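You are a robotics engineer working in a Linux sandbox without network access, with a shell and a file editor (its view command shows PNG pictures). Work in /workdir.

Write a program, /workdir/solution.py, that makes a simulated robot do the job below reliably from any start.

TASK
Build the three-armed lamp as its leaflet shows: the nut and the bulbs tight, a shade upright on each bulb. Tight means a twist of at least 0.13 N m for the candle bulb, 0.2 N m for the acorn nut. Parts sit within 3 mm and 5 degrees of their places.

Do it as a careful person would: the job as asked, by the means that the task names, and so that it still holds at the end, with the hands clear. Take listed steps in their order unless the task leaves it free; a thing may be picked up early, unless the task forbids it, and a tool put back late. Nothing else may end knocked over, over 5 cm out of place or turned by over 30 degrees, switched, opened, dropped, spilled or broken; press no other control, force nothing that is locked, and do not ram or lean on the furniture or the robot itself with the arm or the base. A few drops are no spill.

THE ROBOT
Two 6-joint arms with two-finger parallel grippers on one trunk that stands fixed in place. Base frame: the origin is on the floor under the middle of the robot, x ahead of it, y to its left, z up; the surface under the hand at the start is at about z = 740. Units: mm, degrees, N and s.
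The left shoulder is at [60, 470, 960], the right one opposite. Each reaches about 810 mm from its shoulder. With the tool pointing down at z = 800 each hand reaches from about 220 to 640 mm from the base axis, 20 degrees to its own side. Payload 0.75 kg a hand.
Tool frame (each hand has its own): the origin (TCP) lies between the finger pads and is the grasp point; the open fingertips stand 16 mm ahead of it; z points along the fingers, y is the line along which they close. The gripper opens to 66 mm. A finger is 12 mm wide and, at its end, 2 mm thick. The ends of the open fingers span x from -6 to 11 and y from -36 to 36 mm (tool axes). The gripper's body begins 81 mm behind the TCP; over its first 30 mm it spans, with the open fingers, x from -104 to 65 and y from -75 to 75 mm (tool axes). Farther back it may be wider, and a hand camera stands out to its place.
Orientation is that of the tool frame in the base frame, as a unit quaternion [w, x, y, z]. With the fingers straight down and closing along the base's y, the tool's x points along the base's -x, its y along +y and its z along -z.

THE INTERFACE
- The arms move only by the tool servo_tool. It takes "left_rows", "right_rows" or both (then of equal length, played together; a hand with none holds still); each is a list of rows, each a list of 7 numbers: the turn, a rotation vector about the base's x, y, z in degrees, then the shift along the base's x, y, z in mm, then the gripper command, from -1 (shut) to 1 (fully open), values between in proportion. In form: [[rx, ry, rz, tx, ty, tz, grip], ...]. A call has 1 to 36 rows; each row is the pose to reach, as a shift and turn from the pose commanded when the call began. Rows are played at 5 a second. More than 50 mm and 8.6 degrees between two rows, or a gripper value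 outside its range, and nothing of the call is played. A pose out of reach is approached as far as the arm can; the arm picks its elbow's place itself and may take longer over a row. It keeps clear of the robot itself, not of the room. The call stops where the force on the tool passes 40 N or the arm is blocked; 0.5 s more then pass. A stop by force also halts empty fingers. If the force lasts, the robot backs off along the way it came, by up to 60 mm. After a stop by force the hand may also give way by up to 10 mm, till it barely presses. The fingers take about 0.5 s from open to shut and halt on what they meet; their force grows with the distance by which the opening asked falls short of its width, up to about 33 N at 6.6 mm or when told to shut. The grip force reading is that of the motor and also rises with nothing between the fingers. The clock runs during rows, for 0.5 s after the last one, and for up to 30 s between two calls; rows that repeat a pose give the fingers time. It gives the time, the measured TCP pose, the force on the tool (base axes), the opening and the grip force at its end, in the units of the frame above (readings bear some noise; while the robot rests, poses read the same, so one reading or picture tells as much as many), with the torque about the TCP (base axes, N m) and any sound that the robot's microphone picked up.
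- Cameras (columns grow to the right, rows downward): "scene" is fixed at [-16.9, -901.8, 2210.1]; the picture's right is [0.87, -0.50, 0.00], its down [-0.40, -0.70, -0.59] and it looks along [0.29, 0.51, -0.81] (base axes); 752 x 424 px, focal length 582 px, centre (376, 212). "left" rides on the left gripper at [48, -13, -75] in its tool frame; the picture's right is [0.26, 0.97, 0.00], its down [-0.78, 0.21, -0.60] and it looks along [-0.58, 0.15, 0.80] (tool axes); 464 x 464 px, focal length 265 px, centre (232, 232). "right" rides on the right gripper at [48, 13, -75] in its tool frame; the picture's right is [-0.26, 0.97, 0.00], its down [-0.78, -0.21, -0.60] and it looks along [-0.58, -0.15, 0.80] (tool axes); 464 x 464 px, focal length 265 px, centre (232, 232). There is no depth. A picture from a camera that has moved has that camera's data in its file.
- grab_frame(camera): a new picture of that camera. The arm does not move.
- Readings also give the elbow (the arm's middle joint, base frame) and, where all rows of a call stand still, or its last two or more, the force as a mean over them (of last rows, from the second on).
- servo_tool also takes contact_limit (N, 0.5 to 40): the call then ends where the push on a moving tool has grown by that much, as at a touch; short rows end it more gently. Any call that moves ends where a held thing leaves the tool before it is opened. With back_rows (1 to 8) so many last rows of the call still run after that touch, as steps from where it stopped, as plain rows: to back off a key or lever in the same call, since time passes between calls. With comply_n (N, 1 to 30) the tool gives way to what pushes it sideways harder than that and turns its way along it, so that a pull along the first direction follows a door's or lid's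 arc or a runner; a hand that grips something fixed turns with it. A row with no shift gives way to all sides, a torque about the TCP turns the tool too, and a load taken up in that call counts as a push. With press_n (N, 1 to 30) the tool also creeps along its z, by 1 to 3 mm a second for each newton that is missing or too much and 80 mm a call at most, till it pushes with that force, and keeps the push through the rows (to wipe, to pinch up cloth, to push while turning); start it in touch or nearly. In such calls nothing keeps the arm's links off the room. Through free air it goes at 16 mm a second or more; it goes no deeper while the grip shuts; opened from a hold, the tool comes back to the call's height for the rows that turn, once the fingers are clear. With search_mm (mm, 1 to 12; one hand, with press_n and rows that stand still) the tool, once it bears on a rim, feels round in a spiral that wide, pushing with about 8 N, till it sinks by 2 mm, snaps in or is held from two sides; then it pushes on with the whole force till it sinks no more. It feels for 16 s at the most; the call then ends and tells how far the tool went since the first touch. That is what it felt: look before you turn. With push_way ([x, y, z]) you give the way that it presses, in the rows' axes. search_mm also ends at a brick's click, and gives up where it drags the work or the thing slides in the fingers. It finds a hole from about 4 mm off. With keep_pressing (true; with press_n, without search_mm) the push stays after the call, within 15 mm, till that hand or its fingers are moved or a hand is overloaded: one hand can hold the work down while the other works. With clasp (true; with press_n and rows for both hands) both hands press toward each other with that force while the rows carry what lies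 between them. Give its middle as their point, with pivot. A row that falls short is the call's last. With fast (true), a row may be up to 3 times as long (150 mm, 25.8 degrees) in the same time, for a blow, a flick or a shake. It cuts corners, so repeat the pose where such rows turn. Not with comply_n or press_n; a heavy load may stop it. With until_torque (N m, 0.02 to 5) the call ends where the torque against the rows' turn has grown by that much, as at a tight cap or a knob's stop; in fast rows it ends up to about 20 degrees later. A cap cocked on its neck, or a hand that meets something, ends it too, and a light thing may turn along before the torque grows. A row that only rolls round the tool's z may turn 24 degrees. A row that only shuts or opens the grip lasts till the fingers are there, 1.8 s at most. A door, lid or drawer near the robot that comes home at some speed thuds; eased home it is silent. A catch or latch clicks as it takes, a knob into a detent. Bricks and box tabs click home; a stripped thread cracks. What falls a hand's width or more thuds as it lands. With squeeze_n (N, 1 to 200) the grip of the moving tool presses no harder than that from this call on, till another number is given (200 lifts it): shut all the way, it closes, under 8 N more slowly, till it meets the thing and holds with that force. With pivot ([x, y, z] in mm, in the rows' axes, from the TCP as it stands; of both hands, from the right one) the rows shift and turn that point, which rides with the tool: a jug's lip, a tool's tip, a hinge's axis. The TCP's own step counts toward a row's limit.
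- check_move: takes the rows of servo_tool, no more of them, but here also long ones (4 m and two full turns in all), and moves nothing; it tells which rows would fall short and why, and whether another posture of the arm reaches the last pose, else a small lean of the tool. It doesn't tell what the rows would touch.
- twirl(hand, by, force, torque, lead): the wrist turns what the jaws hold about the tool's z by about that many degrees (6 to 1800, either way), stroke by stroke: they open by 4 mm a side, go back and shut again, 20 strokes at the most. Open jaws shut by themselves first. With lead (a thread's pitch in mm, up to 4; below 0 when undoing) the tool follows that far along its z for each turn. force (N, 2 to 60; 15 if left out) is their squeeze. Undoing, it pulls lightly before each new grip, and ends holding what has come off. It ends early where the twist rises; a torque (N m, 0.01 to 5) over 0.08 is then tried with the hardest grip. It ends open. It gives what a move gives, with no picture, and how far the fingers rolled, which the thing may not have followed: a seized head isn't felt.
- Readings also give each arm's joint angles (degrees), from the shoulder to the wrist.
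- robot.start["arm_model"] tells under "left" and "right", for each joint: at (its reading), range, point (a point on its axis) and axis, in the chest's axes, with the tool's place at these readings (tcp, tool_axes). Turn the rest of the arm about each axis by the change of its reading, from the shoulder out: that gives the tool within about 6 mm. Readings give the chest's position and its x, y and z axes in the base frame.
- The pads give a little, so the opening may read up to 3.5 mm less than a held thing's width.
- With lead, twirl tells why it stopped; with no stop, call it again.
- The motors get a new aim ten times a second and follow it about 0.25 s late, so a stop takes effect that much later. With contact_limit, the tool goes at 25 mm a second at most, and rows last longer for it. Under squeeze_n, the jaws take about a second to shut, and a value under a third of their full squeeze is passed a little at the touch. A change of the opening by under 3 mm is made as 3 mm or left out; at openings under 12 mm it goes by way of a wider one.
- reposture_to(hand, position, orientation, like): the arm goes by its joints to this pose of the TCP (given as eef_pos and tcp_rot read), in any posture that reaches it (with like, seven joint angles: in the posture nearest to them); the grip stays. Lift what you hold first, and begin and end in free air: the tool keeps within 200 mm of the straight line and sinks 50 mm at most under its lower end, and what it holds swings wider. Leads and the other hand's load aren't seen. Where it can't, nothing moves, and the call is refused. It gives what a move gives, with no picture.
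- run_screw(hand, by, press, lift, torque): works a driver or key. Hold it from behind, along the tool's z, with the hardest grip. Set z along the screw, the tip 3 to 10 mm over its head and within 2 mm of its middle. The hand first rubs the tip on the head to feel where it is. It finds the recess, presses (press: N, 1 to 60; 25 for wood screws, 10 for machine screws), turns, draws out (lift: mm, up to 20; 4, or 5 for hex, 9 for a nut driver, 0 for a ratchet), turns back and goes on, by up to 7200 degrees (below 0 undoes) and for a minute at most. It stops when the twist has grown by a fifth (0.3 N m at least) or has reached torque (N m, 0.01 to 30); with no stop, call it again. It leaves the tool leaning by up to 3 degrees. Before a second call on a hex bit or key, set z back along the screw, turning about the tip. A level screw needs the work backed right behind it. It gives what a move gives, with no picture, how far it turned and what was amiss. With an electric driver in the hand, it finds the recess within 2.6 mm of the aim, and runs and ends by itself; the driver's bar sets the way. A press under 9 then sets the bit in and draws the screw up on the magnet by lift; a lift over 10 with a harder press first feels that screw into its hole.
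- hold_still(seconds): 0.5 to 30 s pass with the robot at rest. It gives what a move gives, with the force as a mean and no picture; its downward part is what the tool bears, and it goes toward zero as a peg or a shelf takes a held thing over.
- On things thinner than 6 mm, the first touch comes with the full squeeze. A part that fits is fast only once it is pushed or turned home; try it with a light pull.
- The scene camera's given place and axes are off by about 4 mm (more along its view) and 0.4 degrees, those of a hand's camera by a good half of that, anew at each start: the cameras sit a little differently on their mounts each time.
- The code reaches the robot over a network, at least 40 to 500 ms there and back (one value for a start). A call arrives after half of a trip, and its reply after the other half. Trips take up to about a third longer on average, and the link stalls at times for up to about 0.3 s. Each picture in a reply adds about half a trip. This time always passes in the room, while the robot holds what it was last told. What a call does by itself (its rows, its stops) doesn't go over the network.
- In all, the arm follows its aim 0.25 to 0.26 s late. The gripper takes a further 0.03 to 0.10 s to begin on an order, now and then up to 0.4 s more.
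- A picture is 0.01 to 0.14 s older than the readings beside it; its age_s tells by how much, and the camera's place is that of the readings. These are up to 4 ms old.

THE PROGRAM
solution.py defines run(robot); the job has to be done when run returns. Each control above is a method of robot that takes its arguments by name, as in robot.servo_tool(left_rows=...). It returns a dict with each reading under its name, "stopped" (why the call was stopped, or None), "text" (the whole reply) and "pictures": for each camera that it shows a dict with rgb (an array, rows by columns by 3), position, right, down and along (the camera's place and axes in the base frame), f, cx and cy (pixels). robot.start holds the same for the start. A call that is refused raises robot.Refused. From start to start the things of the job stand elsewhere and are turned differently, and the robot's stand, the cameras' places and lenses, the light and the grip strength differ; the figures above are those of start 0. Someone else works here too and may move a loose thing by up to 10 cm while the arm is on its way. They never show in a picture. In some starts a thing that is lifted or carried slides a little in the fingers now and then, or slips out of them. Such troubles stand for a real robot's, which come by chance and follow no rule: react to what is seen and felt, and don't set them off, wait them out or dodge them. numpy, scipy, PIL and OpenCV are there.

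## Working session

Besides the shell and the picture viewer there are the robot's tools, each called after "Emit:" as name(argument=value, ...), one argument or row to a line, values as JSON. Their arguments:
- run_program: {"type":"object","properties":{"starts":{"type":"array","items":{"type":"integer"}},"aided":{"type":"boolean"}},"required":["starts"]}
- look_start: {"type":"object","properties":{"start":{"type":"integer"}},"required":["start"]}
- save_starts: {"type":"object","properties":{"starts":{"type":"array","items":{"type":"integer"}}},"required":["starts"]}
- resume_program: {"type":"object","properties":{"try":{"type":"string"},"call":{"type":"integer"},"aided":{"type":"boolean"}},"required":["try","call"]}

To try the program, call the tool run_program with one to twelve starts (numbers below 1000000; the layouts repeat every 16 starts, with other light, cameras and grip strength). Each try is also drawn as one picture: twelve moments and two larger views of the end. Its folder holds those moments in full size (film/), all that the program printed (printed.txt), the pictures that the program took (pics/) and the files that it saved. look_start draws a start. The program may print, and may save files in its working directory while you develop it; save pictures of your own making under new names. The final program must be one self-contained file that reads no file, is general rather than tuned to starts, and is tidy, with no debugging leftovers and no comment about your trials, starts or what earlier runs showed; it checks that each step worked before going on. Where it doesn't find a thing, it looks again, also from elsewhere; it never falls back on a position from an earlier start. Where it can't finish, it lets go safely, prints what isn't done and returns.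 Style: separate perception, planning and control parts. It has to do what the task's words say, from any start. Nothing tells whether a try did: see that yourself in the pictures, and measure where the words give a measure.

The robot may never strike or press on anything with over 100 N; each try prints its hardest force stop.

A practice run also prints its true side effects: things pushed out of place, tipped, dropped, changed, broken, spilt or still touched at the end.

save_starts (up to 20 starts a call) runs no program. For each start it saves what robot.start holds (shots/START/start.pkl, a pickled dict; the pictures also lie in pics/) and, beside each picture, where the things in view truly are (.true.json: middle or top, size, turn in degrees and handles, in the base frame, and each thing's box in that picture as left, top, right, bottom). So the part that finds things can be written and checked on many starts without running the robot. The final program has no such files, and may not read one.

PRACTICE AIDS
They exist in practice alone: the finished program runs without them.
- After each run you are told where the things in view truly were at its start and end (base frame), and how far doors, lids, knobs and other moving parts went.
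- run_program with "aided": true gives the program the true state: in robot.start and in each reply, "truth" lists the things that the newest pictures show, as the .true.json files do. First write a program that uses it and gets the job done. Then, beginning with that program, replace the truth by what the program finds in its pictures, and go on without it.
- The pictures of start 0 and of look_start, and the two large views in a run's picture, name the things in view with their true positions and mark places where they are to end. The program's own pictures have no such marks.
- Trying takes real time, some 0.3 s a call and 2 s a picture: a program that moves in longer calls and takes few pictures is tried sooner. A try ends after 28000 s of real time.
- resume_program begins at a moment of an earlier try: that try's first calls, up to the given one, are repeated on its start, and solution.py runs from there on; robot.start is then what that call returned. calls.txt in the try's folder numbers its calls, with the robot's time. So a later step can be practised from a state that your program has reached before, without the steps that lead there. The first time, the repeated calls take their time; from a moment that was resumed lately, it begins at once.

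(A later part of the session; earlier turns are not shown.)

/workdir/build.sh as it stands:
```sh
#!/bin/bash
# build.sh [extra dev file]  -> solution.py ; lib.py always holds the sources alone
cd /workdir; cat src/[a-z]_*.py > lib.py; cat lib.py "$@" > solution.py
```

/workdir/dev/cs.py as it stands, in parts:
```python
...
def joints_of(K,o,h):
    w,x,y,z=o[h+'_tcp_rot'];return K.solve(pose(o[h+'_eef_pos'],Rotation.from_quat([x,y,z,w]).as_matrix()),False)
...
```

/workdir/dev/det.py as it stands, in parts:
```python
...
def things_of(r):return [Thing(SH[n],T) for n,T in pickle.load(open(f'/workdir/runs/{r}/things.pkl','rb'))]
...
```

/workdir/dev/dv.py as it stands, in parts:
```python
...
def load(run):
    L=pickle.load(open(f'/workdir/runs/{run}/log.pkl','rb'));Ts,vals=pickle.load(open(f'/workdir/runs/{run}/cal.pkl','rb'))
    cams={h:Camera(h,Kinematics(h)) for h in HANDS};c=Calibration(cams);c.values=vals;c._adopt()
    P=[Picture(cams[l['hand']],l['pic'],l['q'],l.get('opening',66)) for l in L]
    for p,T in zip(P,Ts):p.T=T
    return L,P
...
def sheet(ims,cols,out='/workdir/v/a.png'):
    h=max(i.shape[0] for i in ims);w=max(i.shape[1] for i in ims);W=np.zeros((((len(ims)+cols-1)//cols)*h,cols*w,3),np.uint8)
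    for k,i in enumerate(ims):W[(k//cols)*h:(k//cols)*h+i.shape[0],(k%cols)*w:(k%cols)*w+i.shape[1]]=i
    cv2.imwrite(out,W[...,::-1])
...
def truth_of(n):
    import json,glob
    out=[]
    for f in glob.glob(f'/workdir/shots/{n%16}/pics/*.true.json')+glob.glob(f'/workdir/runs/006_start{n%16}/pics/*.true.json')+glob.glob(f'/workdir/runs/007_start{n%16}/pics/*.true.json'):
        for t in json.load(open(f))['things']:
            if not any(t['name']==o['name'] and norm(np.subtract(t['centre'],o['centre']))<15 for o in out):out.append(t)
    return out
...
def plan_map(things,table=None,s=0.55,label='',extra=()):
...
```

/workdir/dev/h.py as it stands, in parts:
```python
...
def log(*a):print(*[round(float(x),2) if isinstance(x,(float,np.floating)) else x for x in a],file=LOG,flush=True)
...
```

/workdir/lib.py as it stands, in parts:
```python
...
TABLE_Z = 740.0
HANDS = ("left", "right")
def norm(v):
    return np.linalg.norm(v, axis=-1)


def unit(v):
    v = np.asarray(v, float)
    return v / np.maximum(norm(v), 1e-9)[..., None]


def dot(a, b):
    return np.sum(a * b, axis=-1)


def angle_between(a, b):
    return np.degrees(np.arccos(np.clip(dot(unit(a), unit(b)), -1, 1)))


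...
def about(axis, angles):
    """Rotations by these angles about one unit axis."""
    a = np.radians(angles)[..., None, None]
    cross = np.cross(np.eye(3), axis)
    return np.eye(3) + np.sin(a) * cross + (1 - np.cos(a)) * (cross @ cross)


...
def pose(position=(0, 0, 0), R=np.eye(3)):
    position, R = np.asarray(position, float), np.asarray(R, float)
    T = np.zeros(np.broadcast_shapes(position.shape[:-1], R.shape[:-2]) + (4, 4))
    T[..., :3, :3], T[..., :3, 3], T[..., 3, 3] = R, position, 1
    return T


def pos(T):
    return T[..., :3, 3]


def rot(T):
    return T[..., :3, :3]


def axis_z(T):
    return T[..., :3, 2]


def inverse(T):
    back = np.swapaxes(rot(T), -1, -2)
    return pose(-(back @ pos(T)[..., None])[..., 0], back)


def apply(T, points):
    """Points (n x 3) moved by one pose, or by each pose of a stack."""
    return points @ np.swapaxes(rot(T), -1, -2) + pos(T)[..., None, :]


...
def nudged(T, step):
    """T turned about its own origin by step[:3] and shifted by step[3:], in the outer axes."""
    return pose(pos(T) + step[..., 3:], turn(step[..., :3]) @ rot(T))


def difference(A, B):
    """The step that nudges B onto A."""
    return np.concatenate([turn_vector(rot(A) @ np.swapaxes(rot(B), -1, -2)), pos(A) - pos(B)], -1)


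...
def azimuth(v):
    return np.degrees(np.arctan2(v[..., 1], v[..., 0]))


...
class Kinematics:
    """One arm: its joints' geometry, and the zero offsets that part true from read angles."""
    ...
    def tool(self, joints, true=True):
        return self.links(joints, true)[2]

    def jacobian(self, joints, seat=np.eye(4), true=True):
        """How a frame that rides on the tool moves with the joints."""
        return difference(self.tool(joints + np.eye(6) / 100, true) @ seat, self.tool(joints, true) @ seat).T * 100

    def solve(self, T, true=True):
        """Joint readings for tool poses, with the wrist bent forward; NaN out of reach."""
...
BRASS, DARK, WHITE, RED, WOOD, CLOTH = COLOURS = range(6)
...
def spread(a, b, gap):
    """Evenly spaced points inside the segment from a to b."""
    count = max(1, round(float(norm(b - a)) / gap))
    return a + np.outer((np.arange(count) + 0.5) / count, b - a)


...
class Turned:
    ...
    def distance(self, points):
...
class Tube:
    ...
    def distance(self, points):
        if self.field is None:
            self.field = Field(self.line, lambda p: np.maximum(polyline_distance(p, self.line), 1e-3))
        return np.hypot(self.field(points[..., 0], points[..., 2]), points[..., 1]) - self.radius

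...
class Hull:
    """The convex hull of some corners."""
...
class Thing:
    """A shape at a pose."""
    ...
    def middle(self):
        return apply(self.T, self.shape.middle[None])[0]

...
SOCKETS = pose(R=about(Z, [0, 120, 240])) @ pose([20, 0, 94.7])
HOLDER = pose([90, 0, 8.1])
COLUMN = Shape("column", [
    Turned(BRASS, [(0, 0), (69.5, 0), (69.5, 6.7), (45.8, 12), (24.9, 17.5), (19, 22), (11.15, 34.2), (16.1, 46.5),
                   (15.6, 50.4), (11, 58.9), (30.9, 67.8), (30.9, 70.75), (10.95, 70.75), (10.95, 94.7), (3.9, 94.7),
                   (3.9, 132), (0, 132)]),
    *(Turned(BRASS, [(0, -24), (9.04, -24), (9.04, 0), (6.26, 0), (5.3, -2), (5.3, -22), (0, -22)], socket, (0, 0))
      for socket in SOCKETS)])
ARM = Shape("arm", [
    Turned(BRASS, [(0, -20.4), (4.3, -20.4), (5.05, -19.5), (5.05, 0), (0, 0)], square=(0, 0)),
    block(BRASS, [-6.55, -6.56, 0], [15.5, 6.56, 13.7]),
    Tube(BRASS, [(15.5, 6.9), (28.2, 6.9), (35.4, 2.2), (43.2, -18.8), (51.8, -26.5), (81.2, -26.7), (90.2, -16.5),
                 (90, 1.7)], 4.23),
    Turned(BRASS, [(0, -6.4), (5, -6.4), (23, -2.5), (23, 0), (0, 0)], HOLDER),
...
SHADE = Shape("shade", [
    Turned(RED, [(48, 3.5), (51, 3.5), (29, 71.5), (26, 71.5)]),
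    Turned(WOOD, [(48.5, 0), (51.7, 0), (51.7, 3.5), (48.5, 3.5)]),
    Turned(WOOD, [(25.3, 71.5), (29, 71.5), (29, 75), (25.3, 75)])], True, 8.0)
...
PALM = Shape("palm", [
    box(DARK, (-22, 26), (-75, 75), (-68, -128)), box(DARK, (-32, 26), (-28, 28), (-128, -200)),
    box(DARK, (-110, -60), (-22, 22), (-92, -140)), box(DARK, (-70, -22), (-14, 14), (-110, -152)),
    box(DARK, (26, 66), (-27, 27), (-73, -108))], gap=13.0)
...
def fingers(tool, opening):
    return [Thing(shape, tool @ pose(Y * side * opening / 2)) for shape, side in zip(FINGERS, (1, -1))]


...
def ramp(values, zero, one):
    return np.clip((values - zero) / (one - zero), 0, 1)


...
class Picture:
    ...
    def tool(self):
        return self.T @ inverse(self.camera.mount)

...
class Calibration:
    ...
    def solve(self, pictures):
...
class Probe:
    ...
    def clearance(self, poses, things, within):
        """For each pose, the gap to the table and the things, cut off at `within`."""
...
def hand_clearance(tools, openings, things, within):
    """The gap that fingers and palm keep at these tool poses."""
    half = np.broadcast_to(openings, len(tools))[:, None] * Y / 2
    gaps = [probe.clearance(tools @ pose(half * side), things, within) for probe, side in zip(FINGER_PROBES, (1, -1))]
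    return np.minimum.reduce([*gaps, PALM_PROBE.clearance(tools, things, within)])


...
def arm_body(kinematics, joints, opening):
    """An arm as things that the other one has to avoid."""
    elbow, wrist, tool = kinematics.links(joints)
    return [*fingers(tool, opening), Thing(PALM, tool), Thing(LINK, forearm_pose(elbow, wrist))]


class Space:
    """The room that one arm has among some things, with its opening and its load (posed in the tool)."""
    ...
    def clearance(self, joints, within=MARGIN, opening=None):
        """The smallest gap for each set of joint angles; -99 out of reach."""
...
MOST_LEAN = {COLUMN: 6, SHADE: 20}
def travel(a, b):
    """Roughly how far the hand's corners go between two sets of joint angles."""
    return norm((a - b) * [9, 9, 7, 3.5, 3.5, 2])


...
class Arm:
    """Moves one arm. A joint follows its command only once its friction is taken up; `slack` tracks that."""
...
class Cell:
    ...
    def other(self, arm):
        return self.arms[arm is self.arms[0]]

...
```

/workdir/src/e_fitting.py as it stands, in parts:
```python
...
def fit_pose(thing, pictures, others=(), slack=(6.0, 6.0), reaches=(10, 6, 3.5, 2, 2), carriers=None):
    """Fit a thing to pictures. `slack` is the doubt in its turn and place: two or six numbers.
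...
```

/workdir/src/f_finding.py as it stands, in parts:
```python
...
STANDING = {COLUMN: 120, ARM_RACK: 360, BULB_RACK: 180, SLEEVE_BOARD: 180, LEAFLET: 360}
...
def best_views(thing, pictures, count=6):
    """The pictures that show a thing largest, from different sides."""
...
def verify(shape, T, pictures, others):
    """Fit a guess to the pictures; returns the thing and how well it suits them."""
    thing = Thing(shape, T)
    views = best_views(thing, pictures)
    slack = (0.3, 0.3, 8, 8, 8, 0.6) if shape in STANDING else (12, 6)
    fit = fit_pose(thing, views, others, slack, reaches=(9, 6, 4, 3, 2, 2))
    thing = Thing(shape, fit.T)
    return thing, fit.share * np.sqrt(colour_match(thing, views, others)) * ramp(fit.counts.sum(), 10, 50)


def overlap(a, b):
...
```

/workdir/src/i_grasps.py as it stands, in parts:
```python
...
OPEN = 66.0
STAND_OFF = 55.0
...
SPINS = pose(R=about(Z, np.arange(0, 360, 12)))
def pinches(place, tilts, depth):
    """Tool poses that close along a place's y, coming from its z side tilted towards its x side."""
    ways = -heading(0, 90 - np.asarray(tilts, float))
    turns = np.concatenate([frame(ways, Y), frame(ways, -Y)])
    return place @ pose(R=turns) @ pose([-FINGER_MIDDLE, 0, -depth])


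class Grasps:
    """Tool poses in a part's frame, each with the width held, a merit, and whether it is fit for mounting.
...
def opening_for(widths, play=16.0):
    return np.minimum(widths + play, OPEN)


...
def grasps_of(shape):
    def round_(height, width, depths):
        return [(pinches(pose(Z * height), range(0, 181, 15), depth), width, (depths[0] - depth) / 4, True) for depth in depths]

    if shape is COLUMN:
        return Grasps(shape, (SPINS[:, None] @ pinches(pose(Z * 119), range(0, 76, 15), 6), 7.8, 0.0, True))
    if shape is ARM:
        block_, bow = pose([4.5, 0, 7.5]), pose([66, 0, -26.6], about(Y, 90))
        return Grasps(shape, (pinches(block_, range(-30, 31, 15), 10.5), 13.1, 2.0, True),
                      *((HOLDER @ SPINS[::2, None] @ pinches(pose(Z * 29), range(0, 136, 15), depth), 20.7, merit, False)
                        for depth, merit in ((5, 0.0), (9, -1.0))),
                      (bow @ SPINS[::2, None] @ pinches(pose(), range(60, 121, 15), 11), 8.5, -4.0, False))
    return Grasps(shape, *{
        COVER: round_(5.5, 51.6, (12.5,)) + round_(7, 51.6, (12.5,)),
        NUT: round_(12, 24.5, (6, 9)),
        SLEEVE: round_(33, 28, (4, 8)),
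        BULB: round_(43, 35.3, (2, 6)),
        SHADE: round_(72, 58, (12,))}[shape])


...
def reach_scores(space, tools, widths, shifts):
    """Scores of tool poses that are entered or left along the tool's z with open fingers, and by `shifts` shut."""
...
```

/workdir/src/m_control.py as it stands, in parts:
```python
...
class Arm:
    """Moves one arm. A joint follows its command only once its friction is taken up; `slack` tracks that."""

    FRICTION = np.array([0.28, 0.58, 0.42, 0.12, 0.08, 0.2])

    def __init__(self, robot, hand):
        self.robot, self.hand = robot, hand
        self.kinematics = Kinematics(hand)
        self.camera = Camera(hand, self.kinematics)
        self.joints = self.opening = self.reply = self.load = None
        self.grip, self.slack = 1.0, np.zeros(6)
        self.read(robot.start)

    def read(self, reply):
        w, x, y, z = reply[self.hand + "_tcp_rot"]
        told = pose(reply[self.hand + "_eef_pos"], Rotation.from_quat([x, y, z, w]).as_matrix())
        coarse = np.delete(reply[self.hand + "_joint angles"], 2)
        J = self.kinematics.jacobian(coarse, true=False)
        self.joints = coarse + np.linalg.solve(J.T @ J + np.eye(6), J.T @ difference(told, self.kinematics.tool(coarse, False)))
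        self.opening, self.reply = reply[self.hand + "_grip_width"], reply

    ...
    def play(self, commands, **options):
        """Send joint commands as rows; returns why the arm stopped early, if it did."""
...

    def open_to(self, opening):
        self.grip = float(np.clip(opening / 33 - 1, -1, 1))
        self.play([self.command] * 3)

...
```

Emit:
resume_program(
  try="009_start5",
  call=50,
)

```text
start 5: the program ran to its end; ended at 83 s after 21 calls; force stops 0; side effects: none; picture: runs/010_start5/film.png
truly, at the start (base frame, mm): lamp column middle [466.0, 77.0, 807.0], turned 178.0 degrees; lamp arm middle [508.0, 343.0, 805.0], turned 70.0 degrees; candle sleeve middle [390.0, -324.0, 764.0], turned 154.0 degrees; small red shade middle [609.0, -153.0, 778.0], turned 13.0 degrees; lamp arm middle [570.0, 320.0, 805.0], turned 70.0 degrees; candle sleeve middle [617.0, 20.0, 764.0], turned 120.0 degrees; small red shade middle [682.0, -345.0, 778.0], turned -16.0 degrees; lamp arm middle [415.0, 491.0, 783.0], turned -160.0 degrees; candle sleeve middle [569.0, -274.0, 764.0], turned -145.0 degrees; small red shade middle [480.0, -250.0, 778.0], turned -90.0 degrees; column cover middle [443.0, -146.0, 748.0], turned 130.0 degrees; candle bulb middle [363.0, 193.0, 757.0], turned -79.0 degrees; candle bulb middle [316.0, 305.0, 757.0], turned -125.0 degrees; candle bulb middle [627.0, 161.0, 757.0], turned -66.0 degrees; acorn nut middle [446.0, -68.0, 753.0], turned -37.0 degrees; sleeve board middle [370.0, -185.0, 753.0], turned -90.0 degrees
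truly, at the end (base frame, mm): lamp column middle [437.0, 87.0, 807.0], turned -158.0 degrees; lamp arm middle [508.0, 343.0, 805.0], turned 70.0 degrees; candle sleeve middle [390.0, -324.0, 764.0], turned 154.0 degrees; small red shade middle [609.0, -153.0, 778.0], turned 13.0 degrees; lamp arm middle [570.0, 320.0, 805.0], turned 70.0 degrees; candle sleeve middle [617.0, 20.0, 764.0], turned 120.0 degrees; small red shade middle [682.0, -345.0, 778.0], turned -16.0 degrees; lamp arm middle [415.0, 491.0, 783.0], turned -160.0 degrees; small red shade middle [480.0, -250.0, 778.0], turned -90.0 degrees; column cover middle [443.0, -146.0, 748.0], turned 130.0 degrees; candle bulb middle [363.0, 193.0, 757.0], turned -79.0 degrees; candle bulb middle [316.0, 305.0, 757.0], turned -125.0 degrees; candle bulb middle [627.0, 161.0, 757.0], turned -66.0 degrees; acorn nut middle [446.0, -68.0, 753.0], turned -37.0 degrees; sleeve board middle [370.0, -185.0, 753.0], turned -90.0 degrees; arm rack middle [568.0, 314.0, 767.0], turned 70.0 degrees
```

```bash
cd /workdir && cat $(ls -d runs/*_start5 | tail -1)/log.txt
```

```text
start col [462.83  77.32 740.13] [ 0.    0.08 -4.92] vs held [-0.02  0.12 -1.84 -0.07 -0.09 -0.03] [0.57 0.62]
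drag left t 64.8 tcp [464.22  75.97 862.34] F [ 16.7 -11.1   0.8] M [ 0.03  0.07 -0.06] w 7.6
drag left t 66.0 tcp [460.23  79.11 863.13] F [15.8 -3.4 -0.1] M [-0.05 -0.16 -0.05] w 8.0
drag left t 67.2 tcp [454.53  84.42 861.76] F [16.2  0.2  1.4] M [-0.31 -0.02 -0.07] w 8.0
drag col [455.06  86.02 740.48] [0.01 0.16 2.14] vs held [-0.88  2.    0.63 -1.49 -1.57  0.72] [0.53 0.63]
drag left t 69.0 tcp [440.75  83.99 863.61] F [10.5  7.4  6.3] M [-0.11 -0.11 -0.01] w 7.6
drag left t 70.2 tcp [435.27  81.45 865.07] F [16.7  7.1  6.1] M [ 0.19 -0.08  0.01] w 7.6
   call 62 servo_tool {} | stopped in row 3 (left hand): the arm was blocked; the commanded pose is now the measured one | left joints allow a turn about the tool's z of: [220.0, -120.0] / stops so far: 1 / stopped in row 3 (left hand): the arm was blocked; the commanded pose is now the measured one
drag left t 71.4 tcp [431.26  84.88 860.62] F [-2.6  4.2 -4.7] M [-0.25 -0.1   0.08] w 8.0
drag col [434.07  86.94 740.36] [-0.04 -0.54  1.25] vs held [-2.95  1.36 -3.27  0.9  -5.47  1.55] [0.48 0.47]
turn left t 74.3 tcp [432.36  84.47 860.94] F [-4.6  6.9 -3.2] M [-0.43  0.01 -0.13] w 8.0
turn left t 76.7 tcp [431.97  83.55 861.08] F [-6.2  7.8 -4. ] M [-0.46 -0.14 -0.11] w 8.0
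turn left t 79.1 tcp [431.88  82.72 861.12] F [-6.8  7.9 -3. ] M [-0.23 -0.29 -0.06] w 8.0
turned col [434.3   86.9  740.34] [-0.09  0.09 52.38] vs held [-4.97  0.04  3.74  4.34 -5.62  0.87] [0.74 0.85]
left left t 83.0 tcp [430.25  73.44 915.2 ] F [-0.6 -0.8 -2.6] M [-0.04 -0.02  0.05] w 24.0
```

View /workdir/runs/010_start5/sheet0.jpg

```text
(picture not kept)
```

```bash
cd /workdir && cat > /tmp/t3.py <<'EOF'
from dev.cs import *
C=pickle.load(open('runs/009_start5/calls.pkl','rb'));C=[c for c in C if c[0]==50]+[c for c in pickle.load(open('runs/010_start5/calls.pkl','rb')) if 'left_rows' in c[2]]
K=Kinematics('left');cmd=None
for n,k,kw,o in C:
    q=joints_of(K,o,'left')
    cmd=K.tool(q,False) if cmd is None or o['stopped'] else nudged(cmd,np.array(kw['left_rows'][-1][:6]))
    J=K.jacobian(q,true=False);J=np.vstack([J[:3],J[3:]*180/np.pi/1000]);tau=-J.T@np.r_[o['left_torque'],o['left_contact_force']]
    lag=K.solve(cmd,False)-q
    print(n,'lag',lag,'tau',tau,'cart',difference(cmd,K.tool(q,False)).round())
EOF
python /tmp/t3.py
```

```text
50 lag [ 0.  0. -0.  0.  0.  0.] tau [-0.02  0.34 -0.3  -0.06 -0.37  0.05] cart [0. 0. 0. 0. 0. 0.]
55 lag [ 1.7  -0.76  1.44  0.63  0.29  0.2 ] tau [2.03 2.29 5.07 0.74 3.86 0.06] cart [  0.   1.  -1. -18.  -9.  -0.]
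56 lag [ 3.35 -0.5   1.1   1.43  0.75  0.16] tau [4.78 1.4  3.61 1.8  2.85 0.05] cart [  0.   2.  -3. -32. -21.  -1.]
57 lag [ 5.16 -0.47  0.77  1.97  0.35  0.1 ] tau [6.28 2.11 3.63 2.1  2.48 0.06] cart [ -1.   2.  -5. -44. -35.   0.]
60 lag [ 5.99 -0.14  0.52  2.45 -0.97 -0.12] tau [6.89 3.77 2.51 2.53 0.51 0.  ] cart [ -2.   1.  -6. -48. -44.  -2.]
61 lag [ 7.18  0.07  0.41  3.28 -0.47 -0.1 ] tau [ 9.2   3.8   3.37  3.56  1.1  -0.  ] cart [ -2.   2.  -6. -61. -50.  -3.]
62 lag [0. 0. 0. 0. 0. 0.] tau [ 0.64 -2.75 -2.45 -0.01 -0.72 -0.1 ] cart [0. 0. 0. 0. 0. 0.]
65 lag [-0.42  0.56 -0.34  0.67  0.27  0.49] tau [ 0.68 -2.22 -2.85 -0.08 -1.31  0.11] cart [-0.  1.  1.  1.  1. -4.]
66 lag [-0.73  0.4  -0.02  1.25  0.01 -0.03] tau [ 0.41 -2.7  -3.39 -0.12 -1.52  0.09] cart [-1.  1.  1.  1.  2. -4.]
67 lag [-1.01 -0.19  1.06  1.81 -1.    0.07] tau [ 0.25 -2.28 -3.24  0.07 -1.68  0.03] cart [-1.  1.  1.  1.  3. -4.]
70 lag [-1.01 -0.28  1.24  1.66 -1.02 -0.26] tau [ 0.18 -1.04 -1.41  0.1  -0.83  0.08] cart [-1.  1.  1.  1.  4. -4.]
71 lag [-0.88 -2.11  2.3   1.74 -1.44 -0.62] tau [-0.49 -1.36 -0.67 -0.24  0.1  -0.05] cart [-2.  0.  0.  0.  3.  8.]
```

```bash
cd /workdir
python - <<'EOF'
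s=open('src/f_finding.py').read()
s=s.replace("""    fit = fit_pose(thing, views, others, slack, reaches=(9, 6, 4, 3, 2, 2))
    thing = Thing(shape, fit.T)
""","""    fit = fit_pose(thing, views, others, slack, reaches=(9, 6, 4, 3, 2, 2))
    if shape is COLUMN:
        fit = fit_sockets(Thing(shape, fit.T), views, others)
    thing = Thing(shape, fit.T)
""")
open('src/f_finding.py','w').write(s)
s=open('src/e_fitting.py').read()
s+='''

def fit_sockets(column, pictures, others):
    """Find how a column is turned, once its place is known."""
    turned = [Thing(COLUMN, T) for T in column.T @ pose(R=about(Z, np.arange(-60, 60, 10)))]
    best = max((fit_pose(thing, pictures[:3], others, (0.1, 0.1, 8, 0.3, 0.3, 0.2), (3,)) for thing in turned), key=lambda fit: fit.share)
    return fit_pose(Thing(COLUMN, best.T), pictures, others, (0.2, 0.2, 8, 2, 2, 0.6), (3, 2, 2))
'''
open('src/e_fitting.py','w').write(s)
s=open('src/i_grasps.py').read()
s=s.replace("""        return Grasps(shape, (SPINS[:, None] @ pinches(pose(Z * 119), range(0, 76, 15), 6), 7.8, 0.0, True))
""","""        return Grasps(shape, (SOCKETS[:, None] @ pinches(pose([2, 0, -11]), range(-30, 76, 15), 8), 18.1, 0.0, False),
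                      (SPINS[:, None] @ pinches(pose(Z * 108), range(0, 76, 15), 8), 7.8, -4.0, False))
""").replace("SLEEVE: round_(33, 28, (4, 8))","SLEEVE: round_(23.9, 28, (7, 10))")
s+='''

def hand_overs(giver, taker, things, table, wanted):
    """Ways to pass the giver's load on, best first: the giver's joints, a grasp on the load and its width.

    `wanted` scores the load's grasps for the taker.
    """
    load, grasps = giver.load, grasps_of(giver.load.shape)
    aloft = pose(Z * 2000)
    kinds = np.tile(np.nonzero(np.isfinite(wanted))[0], len(grasps.spins))
    options = np.repeat(grasps.spins, len(kinds) // len(grasps.spins), 0) @ grasps.poses[kinds]
    hand, openings = [*fingers(aloft, giver.opening), Thing(PALM, aloft)], opening_for(grasps.widths[kinds])
    gaps = np.minimum.reduce([hand_clearance(aloft @ load.T @ options @ pose(-Z * back), openings, hand, 25) for back in (0, 25, 55)])
    merits = np.where(gaps > 2, wanted[kinds] + 2 * np.log(np.maximum(gaps, 2)), -np.inf)
    rows = [row for row in np.argsort(-merits)[:24] if np.isfinite(merits[row])]

    random = np.random.default_rng(3)
    middles = random.uniform([280, -130, 850], [520, 130, 1080], (6000, 3))
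    poses = pose(middles, Rotation.random(len(middles), random_state=random).as_matrix()) @ pose(-load.shape.middle)
    joints = giver.kinematics.solve(poses @ inverse(load.T))
    scores = np.minimum(giver.kinematics.room(joints), 20) / 5 - middles[:, 2] / 80 - travel(joints, giver.joints) / 500
    scores -= 3 * ramp(table.distance(middles), -70, 0) + 2 * ramp(np.abs(joints[:, 3]), 80, 160)
    usable = (giver.kinematics.room(joints) > 6) & (angle_between(axis_z(poses), Z) < MOST_LEAN.get(load.shape, 181))
    usable[usable] = Space(giver.kinematics, things, giver.opening, load).clearance(joints[usable], 30) > 28
    poses, joints, scores = poses[usable], joints[usable], scores[usable]

    tools = poses[:, None] @ options[rows]
    near, far = (taker.kinematics.solve(tools @ pose(-Z * back)) for back in (0, STAND_OFF))
    room = np.minimum(taker.kinematics.room(near), taker.kinematics.room(far))
    totals = scores[:, None] + merits[rows] + np.minimum(room, 20) / 5 - 2 * ramp(np.abs(near[..., 3]), 80, 160)
    totals[~((room > 6) & (np.abs(near - far).max(-1) < 40))] = -np.inf
    for i, j in zip(*np.unravel_index(np.argsort(-totals, axis=None)[:150], totals.shape)):
        if np.isinf(totals[i, j]):
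            return
        ends, width = np.array([near[i, j], far[i, j]]), grasps.widths[kinds[rows[j]]]
        retreat = giver.kinematics.solve(giver.kinematics.tool(joints[i]) @ pose(-Z * STAND_OFF))
        body = arm_body(giver.kinematics, joints[i], giver.opening)
        if (Space(taker.kinematics, things, OPEN).clearance(ends).min() > 20
                and Space(taker.kinematics, body, opening_for(width)).clearance(ends).min() > 2
                and Space(giver.kinematics, things, OPEN).clearance(retreat[None])[0] > 15
                and np.abs(retreat - joints[i]).max() < 40):
            yield joints[i], options[rows[j]], width
'''
open('src/i_grasps.py','w').write(s)
s=open('src/m_control.py').read()
s=s.replace("""    def open_to(self""",'''    def haul(self, tools, force):
        """Pull what the fingers hold along tool poses, leading the soft joints by what that force bends them."""
        path = self.kinematics.solve(tools)
        leads = [np.degrees(self.kinematics.jacobian(joints)[3:].T @ force) / 1000 / self.STIFFNESS for joints in path]
        commands = [*np.linspace(self.command, path[0] + leads[0], 6)[1:], *(path + leads), *[path[-1] + leads[-1]] * 3]
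        if self.play(commands):
            return
        self.slack = commands[-1] - self.joints
        self.play(np.linspace(self.command, self.joints, 5)[1:])

    def open_to(self''').replace("""0.08, 0.2])
""","""0.08, 0.2])
    STIFFNESS = np.array([1.2, 4.6, 3.9, 1.05, 2.0, 0.5])  # N m per degree
""")
open('src/m_control.py','w').write(s)
EOF
cat > src/j_site.py <<'EOF'


# ======================================================================================
# Planning: where the lamp is built, and how the heavy column slides there
# ======================================================================================

HOLDERS = SOCKETS @ HOLDER
SHOULDERS = np.array([Kinematics(hand).shoulder[:2] for hand in HANDS])
BASE_RADIUS = 69.5
FARTHEST_THREAD = 578.0


def thread_reach(sites):
    """How far the farthest thread lies from its nearer shoulder: threads are turned from straight above."""
    threads = apply(sites, np.vstack([pos(HOLDERS), Z]))[..., None, :2]
    return norm(threads - SHOULDERS).min(-1).max(-1)


def segment_distance(points, a, b):
    """For each segment on the table's plane, its distance from the nearest of the points."""
    points, a, b = points[:, :2], a[..., None, :2], b[..., None, :2]
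    along = np.clip(dot(points - a, b - a) / np.maximum(dot(b - a, b - a), 1e-9), 0, 1)
    return norm(points - a - along[..., None] * (b - a)).min(-1)


def way_gap(thing, start, sites):
    """The gap between a thing and the column's base as that slides from the start to each site."""
    return segment_distance(apply(thing.T, thing.shape.points[:80]), pos(start), pos(sites)) - BASE_RADIUS


def arms_gap(thing, sites):
    """The gap, seen from above, between a thing and the lamp's arms at each site."""
    holders = apply(sites, pos(HOLDERS))
    return segment_distance(apply(thing.T, thing.shape.points[:40]), pos(sites)[..., None, :], holders).min(-1) - 23


def choose_site(column, fixed, loose, table):
    """The column's best pose to build on: in reach of both hands, with few parts in the way."""
    spots = np.stack(np.meshgrid(np.arange(290, 470, 10), np.arange(-200, 201, 10), column.T[2, 3]), -1).reshape(-1, 3)
    turns = np.arange(-48, 49, 8)
    sites = pose(spots[:, None], about(Z, turns) @ rot(column.T)).reshape(-1, 4, 4)
    turned, ways = np.abs(np.tile(turns, len(spots))), norm(pos(sites) - pos(column.T))
    sites, turned, ways = np.concatenate([sites, column.T[None]]), np.append(turned, 0), np.append(ways, 0)
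    moves = ways > 0
    reach, edge = thread_reach(sites) + 6 * moves, -table.distance(pos(sites)) - BASE_RADIUS
    usable = (reach < FARTHEST_THREAD) & (turned <= 0.3 * ways) & (edge > -12 + 12 * moves) & (sites[:, 0, 3] > 310)
    sites, turned, ways, moves, reach, edge = (a[usable] for a in (sites, turned, ways, moves, reach, edge))
    costs = 3.0 * moves + ways / 150 + turned / 40 + (np.maximum(reach - 530, 0) / 28) ** 2 + ramp(edge, 20, 0)
    costs += 2.5 * ramp(norm(pos(sites)[:, None, :2] - SHOULDERS).max(1), 575, 630)
    costs += 0.6 * ramp(table.distance(apply(sites, pos(HOLDERS))).max(1), -40, 20)
    for thing in fixed:
        needed = np.minimum(12, way_gap(thing, column.T, column.T) - 1)
        gaps = way_gap(thing, column.T, sites)
        costs += np.where(gaps < needed, np.inf, 1.5 * ramp(gaps, 30, 12) * moves)
        costs += 6 * ramp(arms_gap(thing, sites), 40, 0) * (thing.shape not in STANDING)
    for thing in loose:
        blocks = np.maximum(ramp(way_gap(thing, column.T, sites), 24, 18) * moves, ramp(arms_gap(thing, sites), 40, 5))
        costs += blocks * (2.0 if thing.shape in (ARM, SHADE) else 1.3)
    return sites[costs.argmin()] if np.isfinite(costs).any() else None


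def plan_haul(arms, column, things, site):
    """The arm, grasp and width with which the column gets farthest towards the site, and its poses on the way."""
    step = difference(site, column.T)
    poses = nudged(column.T, np.linspace(0, 1, int(norm(step[3:]) / 6) + 3)[:, None] * step)
    grasps, best = grasps_of(COLUMN), (-np.inf, None)
    for arm in arms:
        space = Space(arm.kinematics, things, OPEN)
        scores = reach_scores(space, column.T @ grasps.poses, grasps.widths, 0 * Z) + grasps.merits
        outward = unit(pos(column.T)[:2] - arm.kinematics.shoulder[:2])
        scores += 5 * abs(dot(outward, unit(step[3:5])))
        for k in np.nonzero(np.isfinite(scores))[0]:
            tools = poses @ grasps.poses[k]
            joints, retreats = (arm.kinematics.solve(tools @ pose(-Z * back)) for back in (0, STAND_OFF))
            fine = (np.minimum(arm.kinematics.room(joints), arm.kinematics.room(retreats)) > 2) & (np.abs(joints - retreats).max(1) < 40)
            fine[1:] &= np.abs(np.diff(joints, axis=0)).max(1) < 8
            fine &= space.clearance(joints, 14, grasps.widths[k] + 16) > 10
            count = int(np.cumprod(fine).sum())
            score = scores[k] + 14 * count / len(poses)
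            if count >= min(len(poses), 6) and score > best[0]:
                best = score, (arm, grasps.poses[k], grasps.widths[k], poses[:count])
    return best[1]


def spare_places(thing, things, table, start, site):
    """Poses on free parts of the table for a part that is in the way."""
    spots = np.stack(np.meshgrid(np.arange(260, 660, 20), np.arange(-640, 641, 20), TABLE_Z + 12), -1).reshape(-1, 3)
    size = norm(apply(thing.T, thing.shape.points)[:, :2] - thing.middle[:2]).max()
    gaps = np.minimum(segment_distance(spots[:, None].transpose(1, 0, 2)[0][:1], spots, spots) * 0 + 200, -table.distance(spots) - 25)
    return gaps
EOF
python - <<'EOF'
s=open('/workdir/src/j_site.py').read()
a=s.index("    gaps = np.minimum(segment_distance(spots[:, None]")
s=s[:a]+'''    way = spread(pos(start), pos(site), 10)
    gaps = [-table.distance(spots) - 25, segment_distance(way, spots, spots) - BASE_RADIUS, norm((spots - pos(site))[:, :2]) - 160]
    gaps += [segment_distance(apply(other.T, other.shape.points), spots, spots) for other in things]
    gaps = np.minimum.reduce(gaps) - size
    reach = norm(spots[:, None, :2] - SHOULDERS).min(1)
    costs = norm(spots - thing.middle) / 250 - np.minimum(gaps, 55) / 10 + 3 * ramp(reach, 500, 620) + 3 * ramp(reach, 330, 240)
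    spots = spots[[k for k in np.argsort(costs)[:14] if gaps[k] > 15]]
    lowest = apply(thing.T, thing.shape.points)[:, 2].min()
    height = thing.middle[2] - (lowest - TABLE_Z) * (lowest > TABLE_Z + 4)
    turns = about(Z, np.array([0] if angle_between(axis_z(thing.T), Z) < 10 and thing.shape.round else [0, -45, 45, -90, 90]))
    middles = pose(spots[:, None] * [1, 1, 0] + Z * height, turns @ rot(thing.T))
    return (middles @ pose(-thing.shape.middle)).reshape(-1, 4, 4)
'''
open('/workdir/src/j_site.py','w').write(s)
EOF
./build.sh; cat > dev/site.py <<'EOF'
from dev.det import *
import types
ims=[];arms=[types.SimpleNamespace(kinematics=Kinematics(h),hand=h) for h in HANDS]
for r in (0,1,2,3,5,6,7,8,9,10,11,12):
    th=things_of(f'006_start{r}');table=Hull(CLOTH,pickle.load(open(f'runs/006_start{r}/table.pkl','rb')));col=th[1]
    if len(sys.argv)>1:
        L,P=load(f'006_start{r}');col.T=fit_sockets(col,best_views(col,P),th[2:]).T;pickle.dump([(k.shape.name,k.T) for k in th],open(f'runs/006_start{r}/things.pkl','wb'))
    ty=[t['yaw'] for t in truth_of(r) if t['name']=='lamp column'][0]
    fixed=[t for t in th if t.shape in STANDING and t is not col];loose=[t for t in th if t.shape not in STANDING];t=time.time()
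    site=choose_site(col,fixed,loose,table);t1=time.time()-t;h=plan_haul(arms,col,fixed,site)
    print(r,'yawerr',round((azimuth(col.T[:3,0])-ty-90+60)%120-60,1),pos(site),difference(site,col.T)[2].round(),thread_reach(site).round(),[t.shape.name for t in loose if way_gap(t,col.T,site)<20],[t.shape.name for t in loose if arms_gap(t,site)<30],h and (h[0].hand,h[2],angle_between(axis_z(h[1]),-Z).round(),norm(pos(h[3][-1])-pos(site)).round()),round(t1,1),round(time.time()-t,1))
    ims.append(plan_map(th,table,0.45,str(r),[Thing(COLUMN,site)]+[Thing(ARM,site@s) for s in SOCKETS]))
sheet(ims,3)
EOF
python -m dev.site 1
```

```text
0 yawerr 0.0 [360.    20.   740.17] -32.0 541.0 ['cover', 'bulb'] ['cover', 'bulb'] ('left', np.float64(18.1), np.float64(30.0), np.float64(0.0)) 0.7 1.0
1 yawerr -0.4 [360.    20.   740.12] 40.0 548.0 ['cover'] ['cover'] ('left', np.float64(18.1), np.float64(15.0), np.float64(0.0)) 0.4 0.8
2 yawerr -0.4 [330.   -40.   740.05] 32.0 526.0 ['shade'] ['shade', 'bulb'] ('right', np.float64(18.1), np.float64(45.0), np.float64(0.0)) 0.9 1.3
3 yawerr -0.2 [360.    30.   740.17] 16.0 537.0 ['arm', 'arm'] ['arm', 'arm'] ('left', np.float64(18.1), np.float64(30.0), np.float64(0.0)) 0.6 0.8
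5 yawerr 0.3 [370.    40.   740.03] 16.0 530.0 [] [] ('right', np.float64(18.1), np.float64(30.0), np.float64(0.0)) 0.5 1.0
6 yawerr -1.1 [370.    90.   740.09] -16.0 543.0 ['nut'] ['nut'] ('left', np.float64(18.1), np.float64(15.0), np.float64(0.0)) 0.5 0.7
7 yawerr -0.0 [380.   150.   739.89] 0.0 534.0 ['arm', 'cover', 'bulb'] ['arm', 'cover'] ('left', np.float64(18.1), np.float64(30.0), np.float64(0.0)) 0.4 0.6
8 yawerr -0.9 [330.    30.   739.88] -48.0 530.0 ['nut'] ['nut'] ('left', np.float64(18.1), np.float64(15.0), np.float64(0.0)) 0.8 1.2
9 yawerr -0.6 [330.   -50.   739.96] -8.0 537.0 ['arm', 'cover', 'bulb'] ['arm', 'cover', 'bulb'] ('right', np.float64(18.1), np.float64(30.0), np.float64(0.0)) 0.9 1.1
10 yawerr -1.1 [460.62 233.87 739.87] 0.0 574.0 ['cover'] ['arm', 'cover'] ('left', np.float64(18.1), np.float64(0.0), np.float64(0.0)) 0.5 0.8
11 yawerr 0.3 [380.    30.   739.98] 8.0 549.0 ['cover', 'bulb'] ['cover'] ('left', np.float64(18.1), np.float64(15.0), np.float64(0.0)) 0.5 0.8
12 yawerr -0.5 [320.   -30.   739.88] -16.0 541.0 ['sleeve'] ['sleeve', 'nut'] ('right', np.float64(18.1), np.float64(0.0), np.float64(0.0)) 0.8 1.3
```

```bash
cd /workdir && cat > /tmp/t3.py <<'EOF'
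from dev.cs import *
import types
for run in (5,8):
  C=pickle.load(open(f'runs/008_start{run}/calls.pkl','rb'));R=pickle.load(open(f'runs/008_start{run}/rec.pkl','rb'))
  for h in (0,1):
    a=Arm(types.SimpleNamespace(start=C[0][3]),HANDS[h]);Q=[];TAU=[]
    for c in C:
        a.read(c[3]);Q.append(a.joints);J=a.kinematics.jacobian(a.joints,true=False);J=np.vstack([J[:3],J[3:]*180/np.pi/1000]);TAU.append(-J.T@np.r_[c[3][a.hand+'_torque'],c[3][a.hand+'_contact_force']])
    Q=np.array(Q);TAU=np.array(TAU);Cm=np.array([r[2][h] for r in R]);tags=np.array([r[0] for r in R]);n=len(R)//2
    for p in (0,1):
        if (run,h,p)==(5,0,0):continue
        i=np.arange(n)+p*n;s=i[tags[i]=='stair'];lag=(Cm-Q)[s];K=np.array([np.polyfit(lag[:,j],TAU[s,j],1)[0] for j in range(6)]);cc=np.array([np.corrcoef(lag[:,j],TAU[s,j])[0,1] for j in range(6)])
        mv=np.diff(Q,axis=0,prepend=Q[:1]);s=i[(tags[i]=='rand')|(tags[i]=='mid')]
        up=np.array([np.median(TAU[s,j][mv[s,j]>0.3]) for j in range(6)]);dn=np.array([np.median(TAU[s,j][mv[s,j]<-0.3]) for j in range(6)])
        print(run,h,p,'K',K,'r',cc,'F',(up-dn)/2,'mid',(up+dn)/2)
EOF
python /tmp/t3.py 2>&1| cut -c1-190
```

```text
5 0 1 K [-0.92  0.    2.5   0.57 -1.25  0.16] r [-0.56  0.    0.85  0.69 -0.33  0.49] F [ 0.27  0.91  1.44 -0.08  0.44  0.05] mid [ 0.07 -0.84 -0.4   0.06 -0.2   0.  ]
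5 1 0 K [ 0.66 -0.28  2.38  0.5  -1.62  0.19] r [ 0.66 -0.55  0.93  0.59 -0.59  0.8 ] F [ 0.04 -0.03  1.25  0.03  0.34  0.06] mid [ 0.02 -0.21 -0.12 -0.03 -0.24 -0.  ]
5 1 1 K [ 2.94  0.3   1.77 -0.05  0.28  0.18] r [ 0.87  0.43  0.65 -0.07  0.07  0.64] F [ 0.23  0.53  1.01 -0.03  0.    0.06] mid [ 0.03  0.04 -0.34  0.07  0.08 -0.  ]
8 0 0 K [ 0.02 -0.36  2.83  0.57 -0.59  0.24] r [ 0.02 -0.34  0.7   0.62 -0.1   0.9 ] F [ 0.28 -0.41  1.31  0.06 -0.65  0.05] mid [-0.13 -0.05  0.04  0.03  0.04  0.02]
8 0 1 K [-0.67  0.25  2.66  0.29 -1.06  0.12] r [-0.48  0.32  0.84  0.33 -0.25  0.57] F [ 0.09  0.66  1.05 -0.04 -0.06  0.04] mid [ 0.07 -0.62  0.02  0.06  0.04 -0.01]
8 1 0 K [ 0.9  -0.28  2.31  0.47 -1.88  0.14] r [ 0.82 -0.54  0.91  0.53 -0.61  0.58] F [ 0.09  0.01  1.15 -0.03  0.53  0.06] mid [-0.02 -0.12 -0.21 -0.   -0.06 -0.01]
8 1 1 K [ 3.19  0.24  3.17 -0.2   1.38  0.19] r [ 0.82  0.31  0.79 -0.32  0.25  0.77] F [ 0.17  0.92  0.98 -0.04 -0.02  0.06] mid [ 0.11 -0.06 -0.07  0.03  0.07  0.01]
```

```bash
cd /workdir && cat > /tmp/t3.py <<'EOF'
from dev.cs import *
import types
from scipy.optimize import least_squares
D=[]
for run in (5,8):
  C=pickle.load(open(f'runs/008_start{run}/calls.pkl','rb'));R=pickle.load(open(f'runs/008_start{run}/rec.pkl','rb'))
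  for h in (0,1):
    a=Arm(types.SimpleNamespace(start=C[0][3]),HANDS[h]);Q=[];W=[];Js=[]
    for c in C:
        a.read(c[3]);Q.append(a.joints);J=a.kinematics.jacobian(a.joints,true=False);Js.append(np.vstack([J[:3],J[3:]*180/np.pi/1000]));W.append(np.r_[c[3][a.hand+'_torque'],c[3][a.hand+'_contact_force']])
    Q=np.array(Q);W=np.array(W);Js=np.array(Js);Cm=np.array([r[2][h] for r in R]);tags=np.array([r[0] for r in R]);n=len(R)//2
    for p in (0,1):
        if (run,h,p)==(5,0,0):continue
        i=np.arange(n)+p*n;s=i[(tags[i]=='stair')|(tags[i]=='rand')]
        K=a.kinematics;cart=difference(K.tool(Cm[s]),K.tool(Q[s]));cart-=cart.mean(0)
        lag=np.linalg.solve(Js[s]*np.r_[1,1,1,[1000*np.pi/180]*3][:,None],cart[...,None])[...,0]
        w=W[s]-W[s].mean(0);D.append((lag,w,Js[s]))
        B=np.linalg.lstsq(w,lag,rcond=None)[0];print(run,h,p,'lag sd',lag.std(0),'resid',(lag-w@B).std(0),'w sd',w.std(0))
lag,w,J=(np.concatenate(x) for x in zip(*D))
def m1(x):
    tau=lag*x[:6];Wt=np.r_[[x[7]]*3,1,1,1];Jw=J*Wt[:,None]
    return -np.linalg.solve(Jw@Jw.transpose(0,2,1)+x[6]**2*np.eye(6),(Jw@tau[...,None]))[...,0]*Wt
r=least_squares(lambda x:((m1(x)-w)/[.03,.03,.03,.4,.4,.4]).ravel(),[1.2,4,4,.5,.6,.2,0.05,1]);print(r.x,(m1(r.x)-w).std(0),w.std(0))
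EOF
python /tmp/t3.py 2>&1| cut -c1-190
```

```text
5 0 1 lag sd [0.24 0.57 0.43 0.28 0.28 0.29] resid [0.16 0.26 0.31 0.21 0.26 0.26] w sd [0.04 0.06 0.05 4.12 2.66 1.04]
5 1 0 lag sd [0.27 0.44 0.43 0.18 0.21 0.27] resid [0.2  0.2  0.21 0.12 0.17 0.14] w sd [0.04 0.05 0.07 2.76 1.63 0.86]
5 1 1 lag sd [0.26 0.53 0.39 0.25 0.24 0.27] resid [0.17 0.26 0.24 0.16 0.19 0.18] w sd [0.06 0.05 0.06 3.77 2.82 1.33]
8 0 0 lag sd [0.28 0.57 0.34 0.15 0.21 0.25] resid [0.2  0.23 0.24 0.13 0.18 0.13] w sd [0.04 0.05 0.06 4.34 3.49 0.88]
8 0 1 lag sd [0.28 0.63 0.44 0.24 0.25 0.29] resid [0.21 0.23 0.31 0.22 0.24 0.24] w sd [0.04 0.06 0.05 3.96 2.63 1.19]
8 1 0 lag sd [0.25 0.44 0.41 0.15 0.19 0.29] resid [0.16 0.19 0.14 0.12 0.15 0.19] w sd [0.03 0.05 0.06 2.64 1.57 0.98]
8 1 1 lag sd [0.23 0.46 0.34 0.21 0.18 0.27] resid [0.15 0.23 0.2  0.13 0.17 0.17] w sd [0.05 0.04 0.06 3.43 2.7  1.22]
[0.09 1.12 1.73 0.24 0.2  0.32 0.   0.  ] [0.05 0.05 0.05 2.36 1.82 1.1 ] [0.04 0.05 0.06 3.63 2.58 1.08]
```

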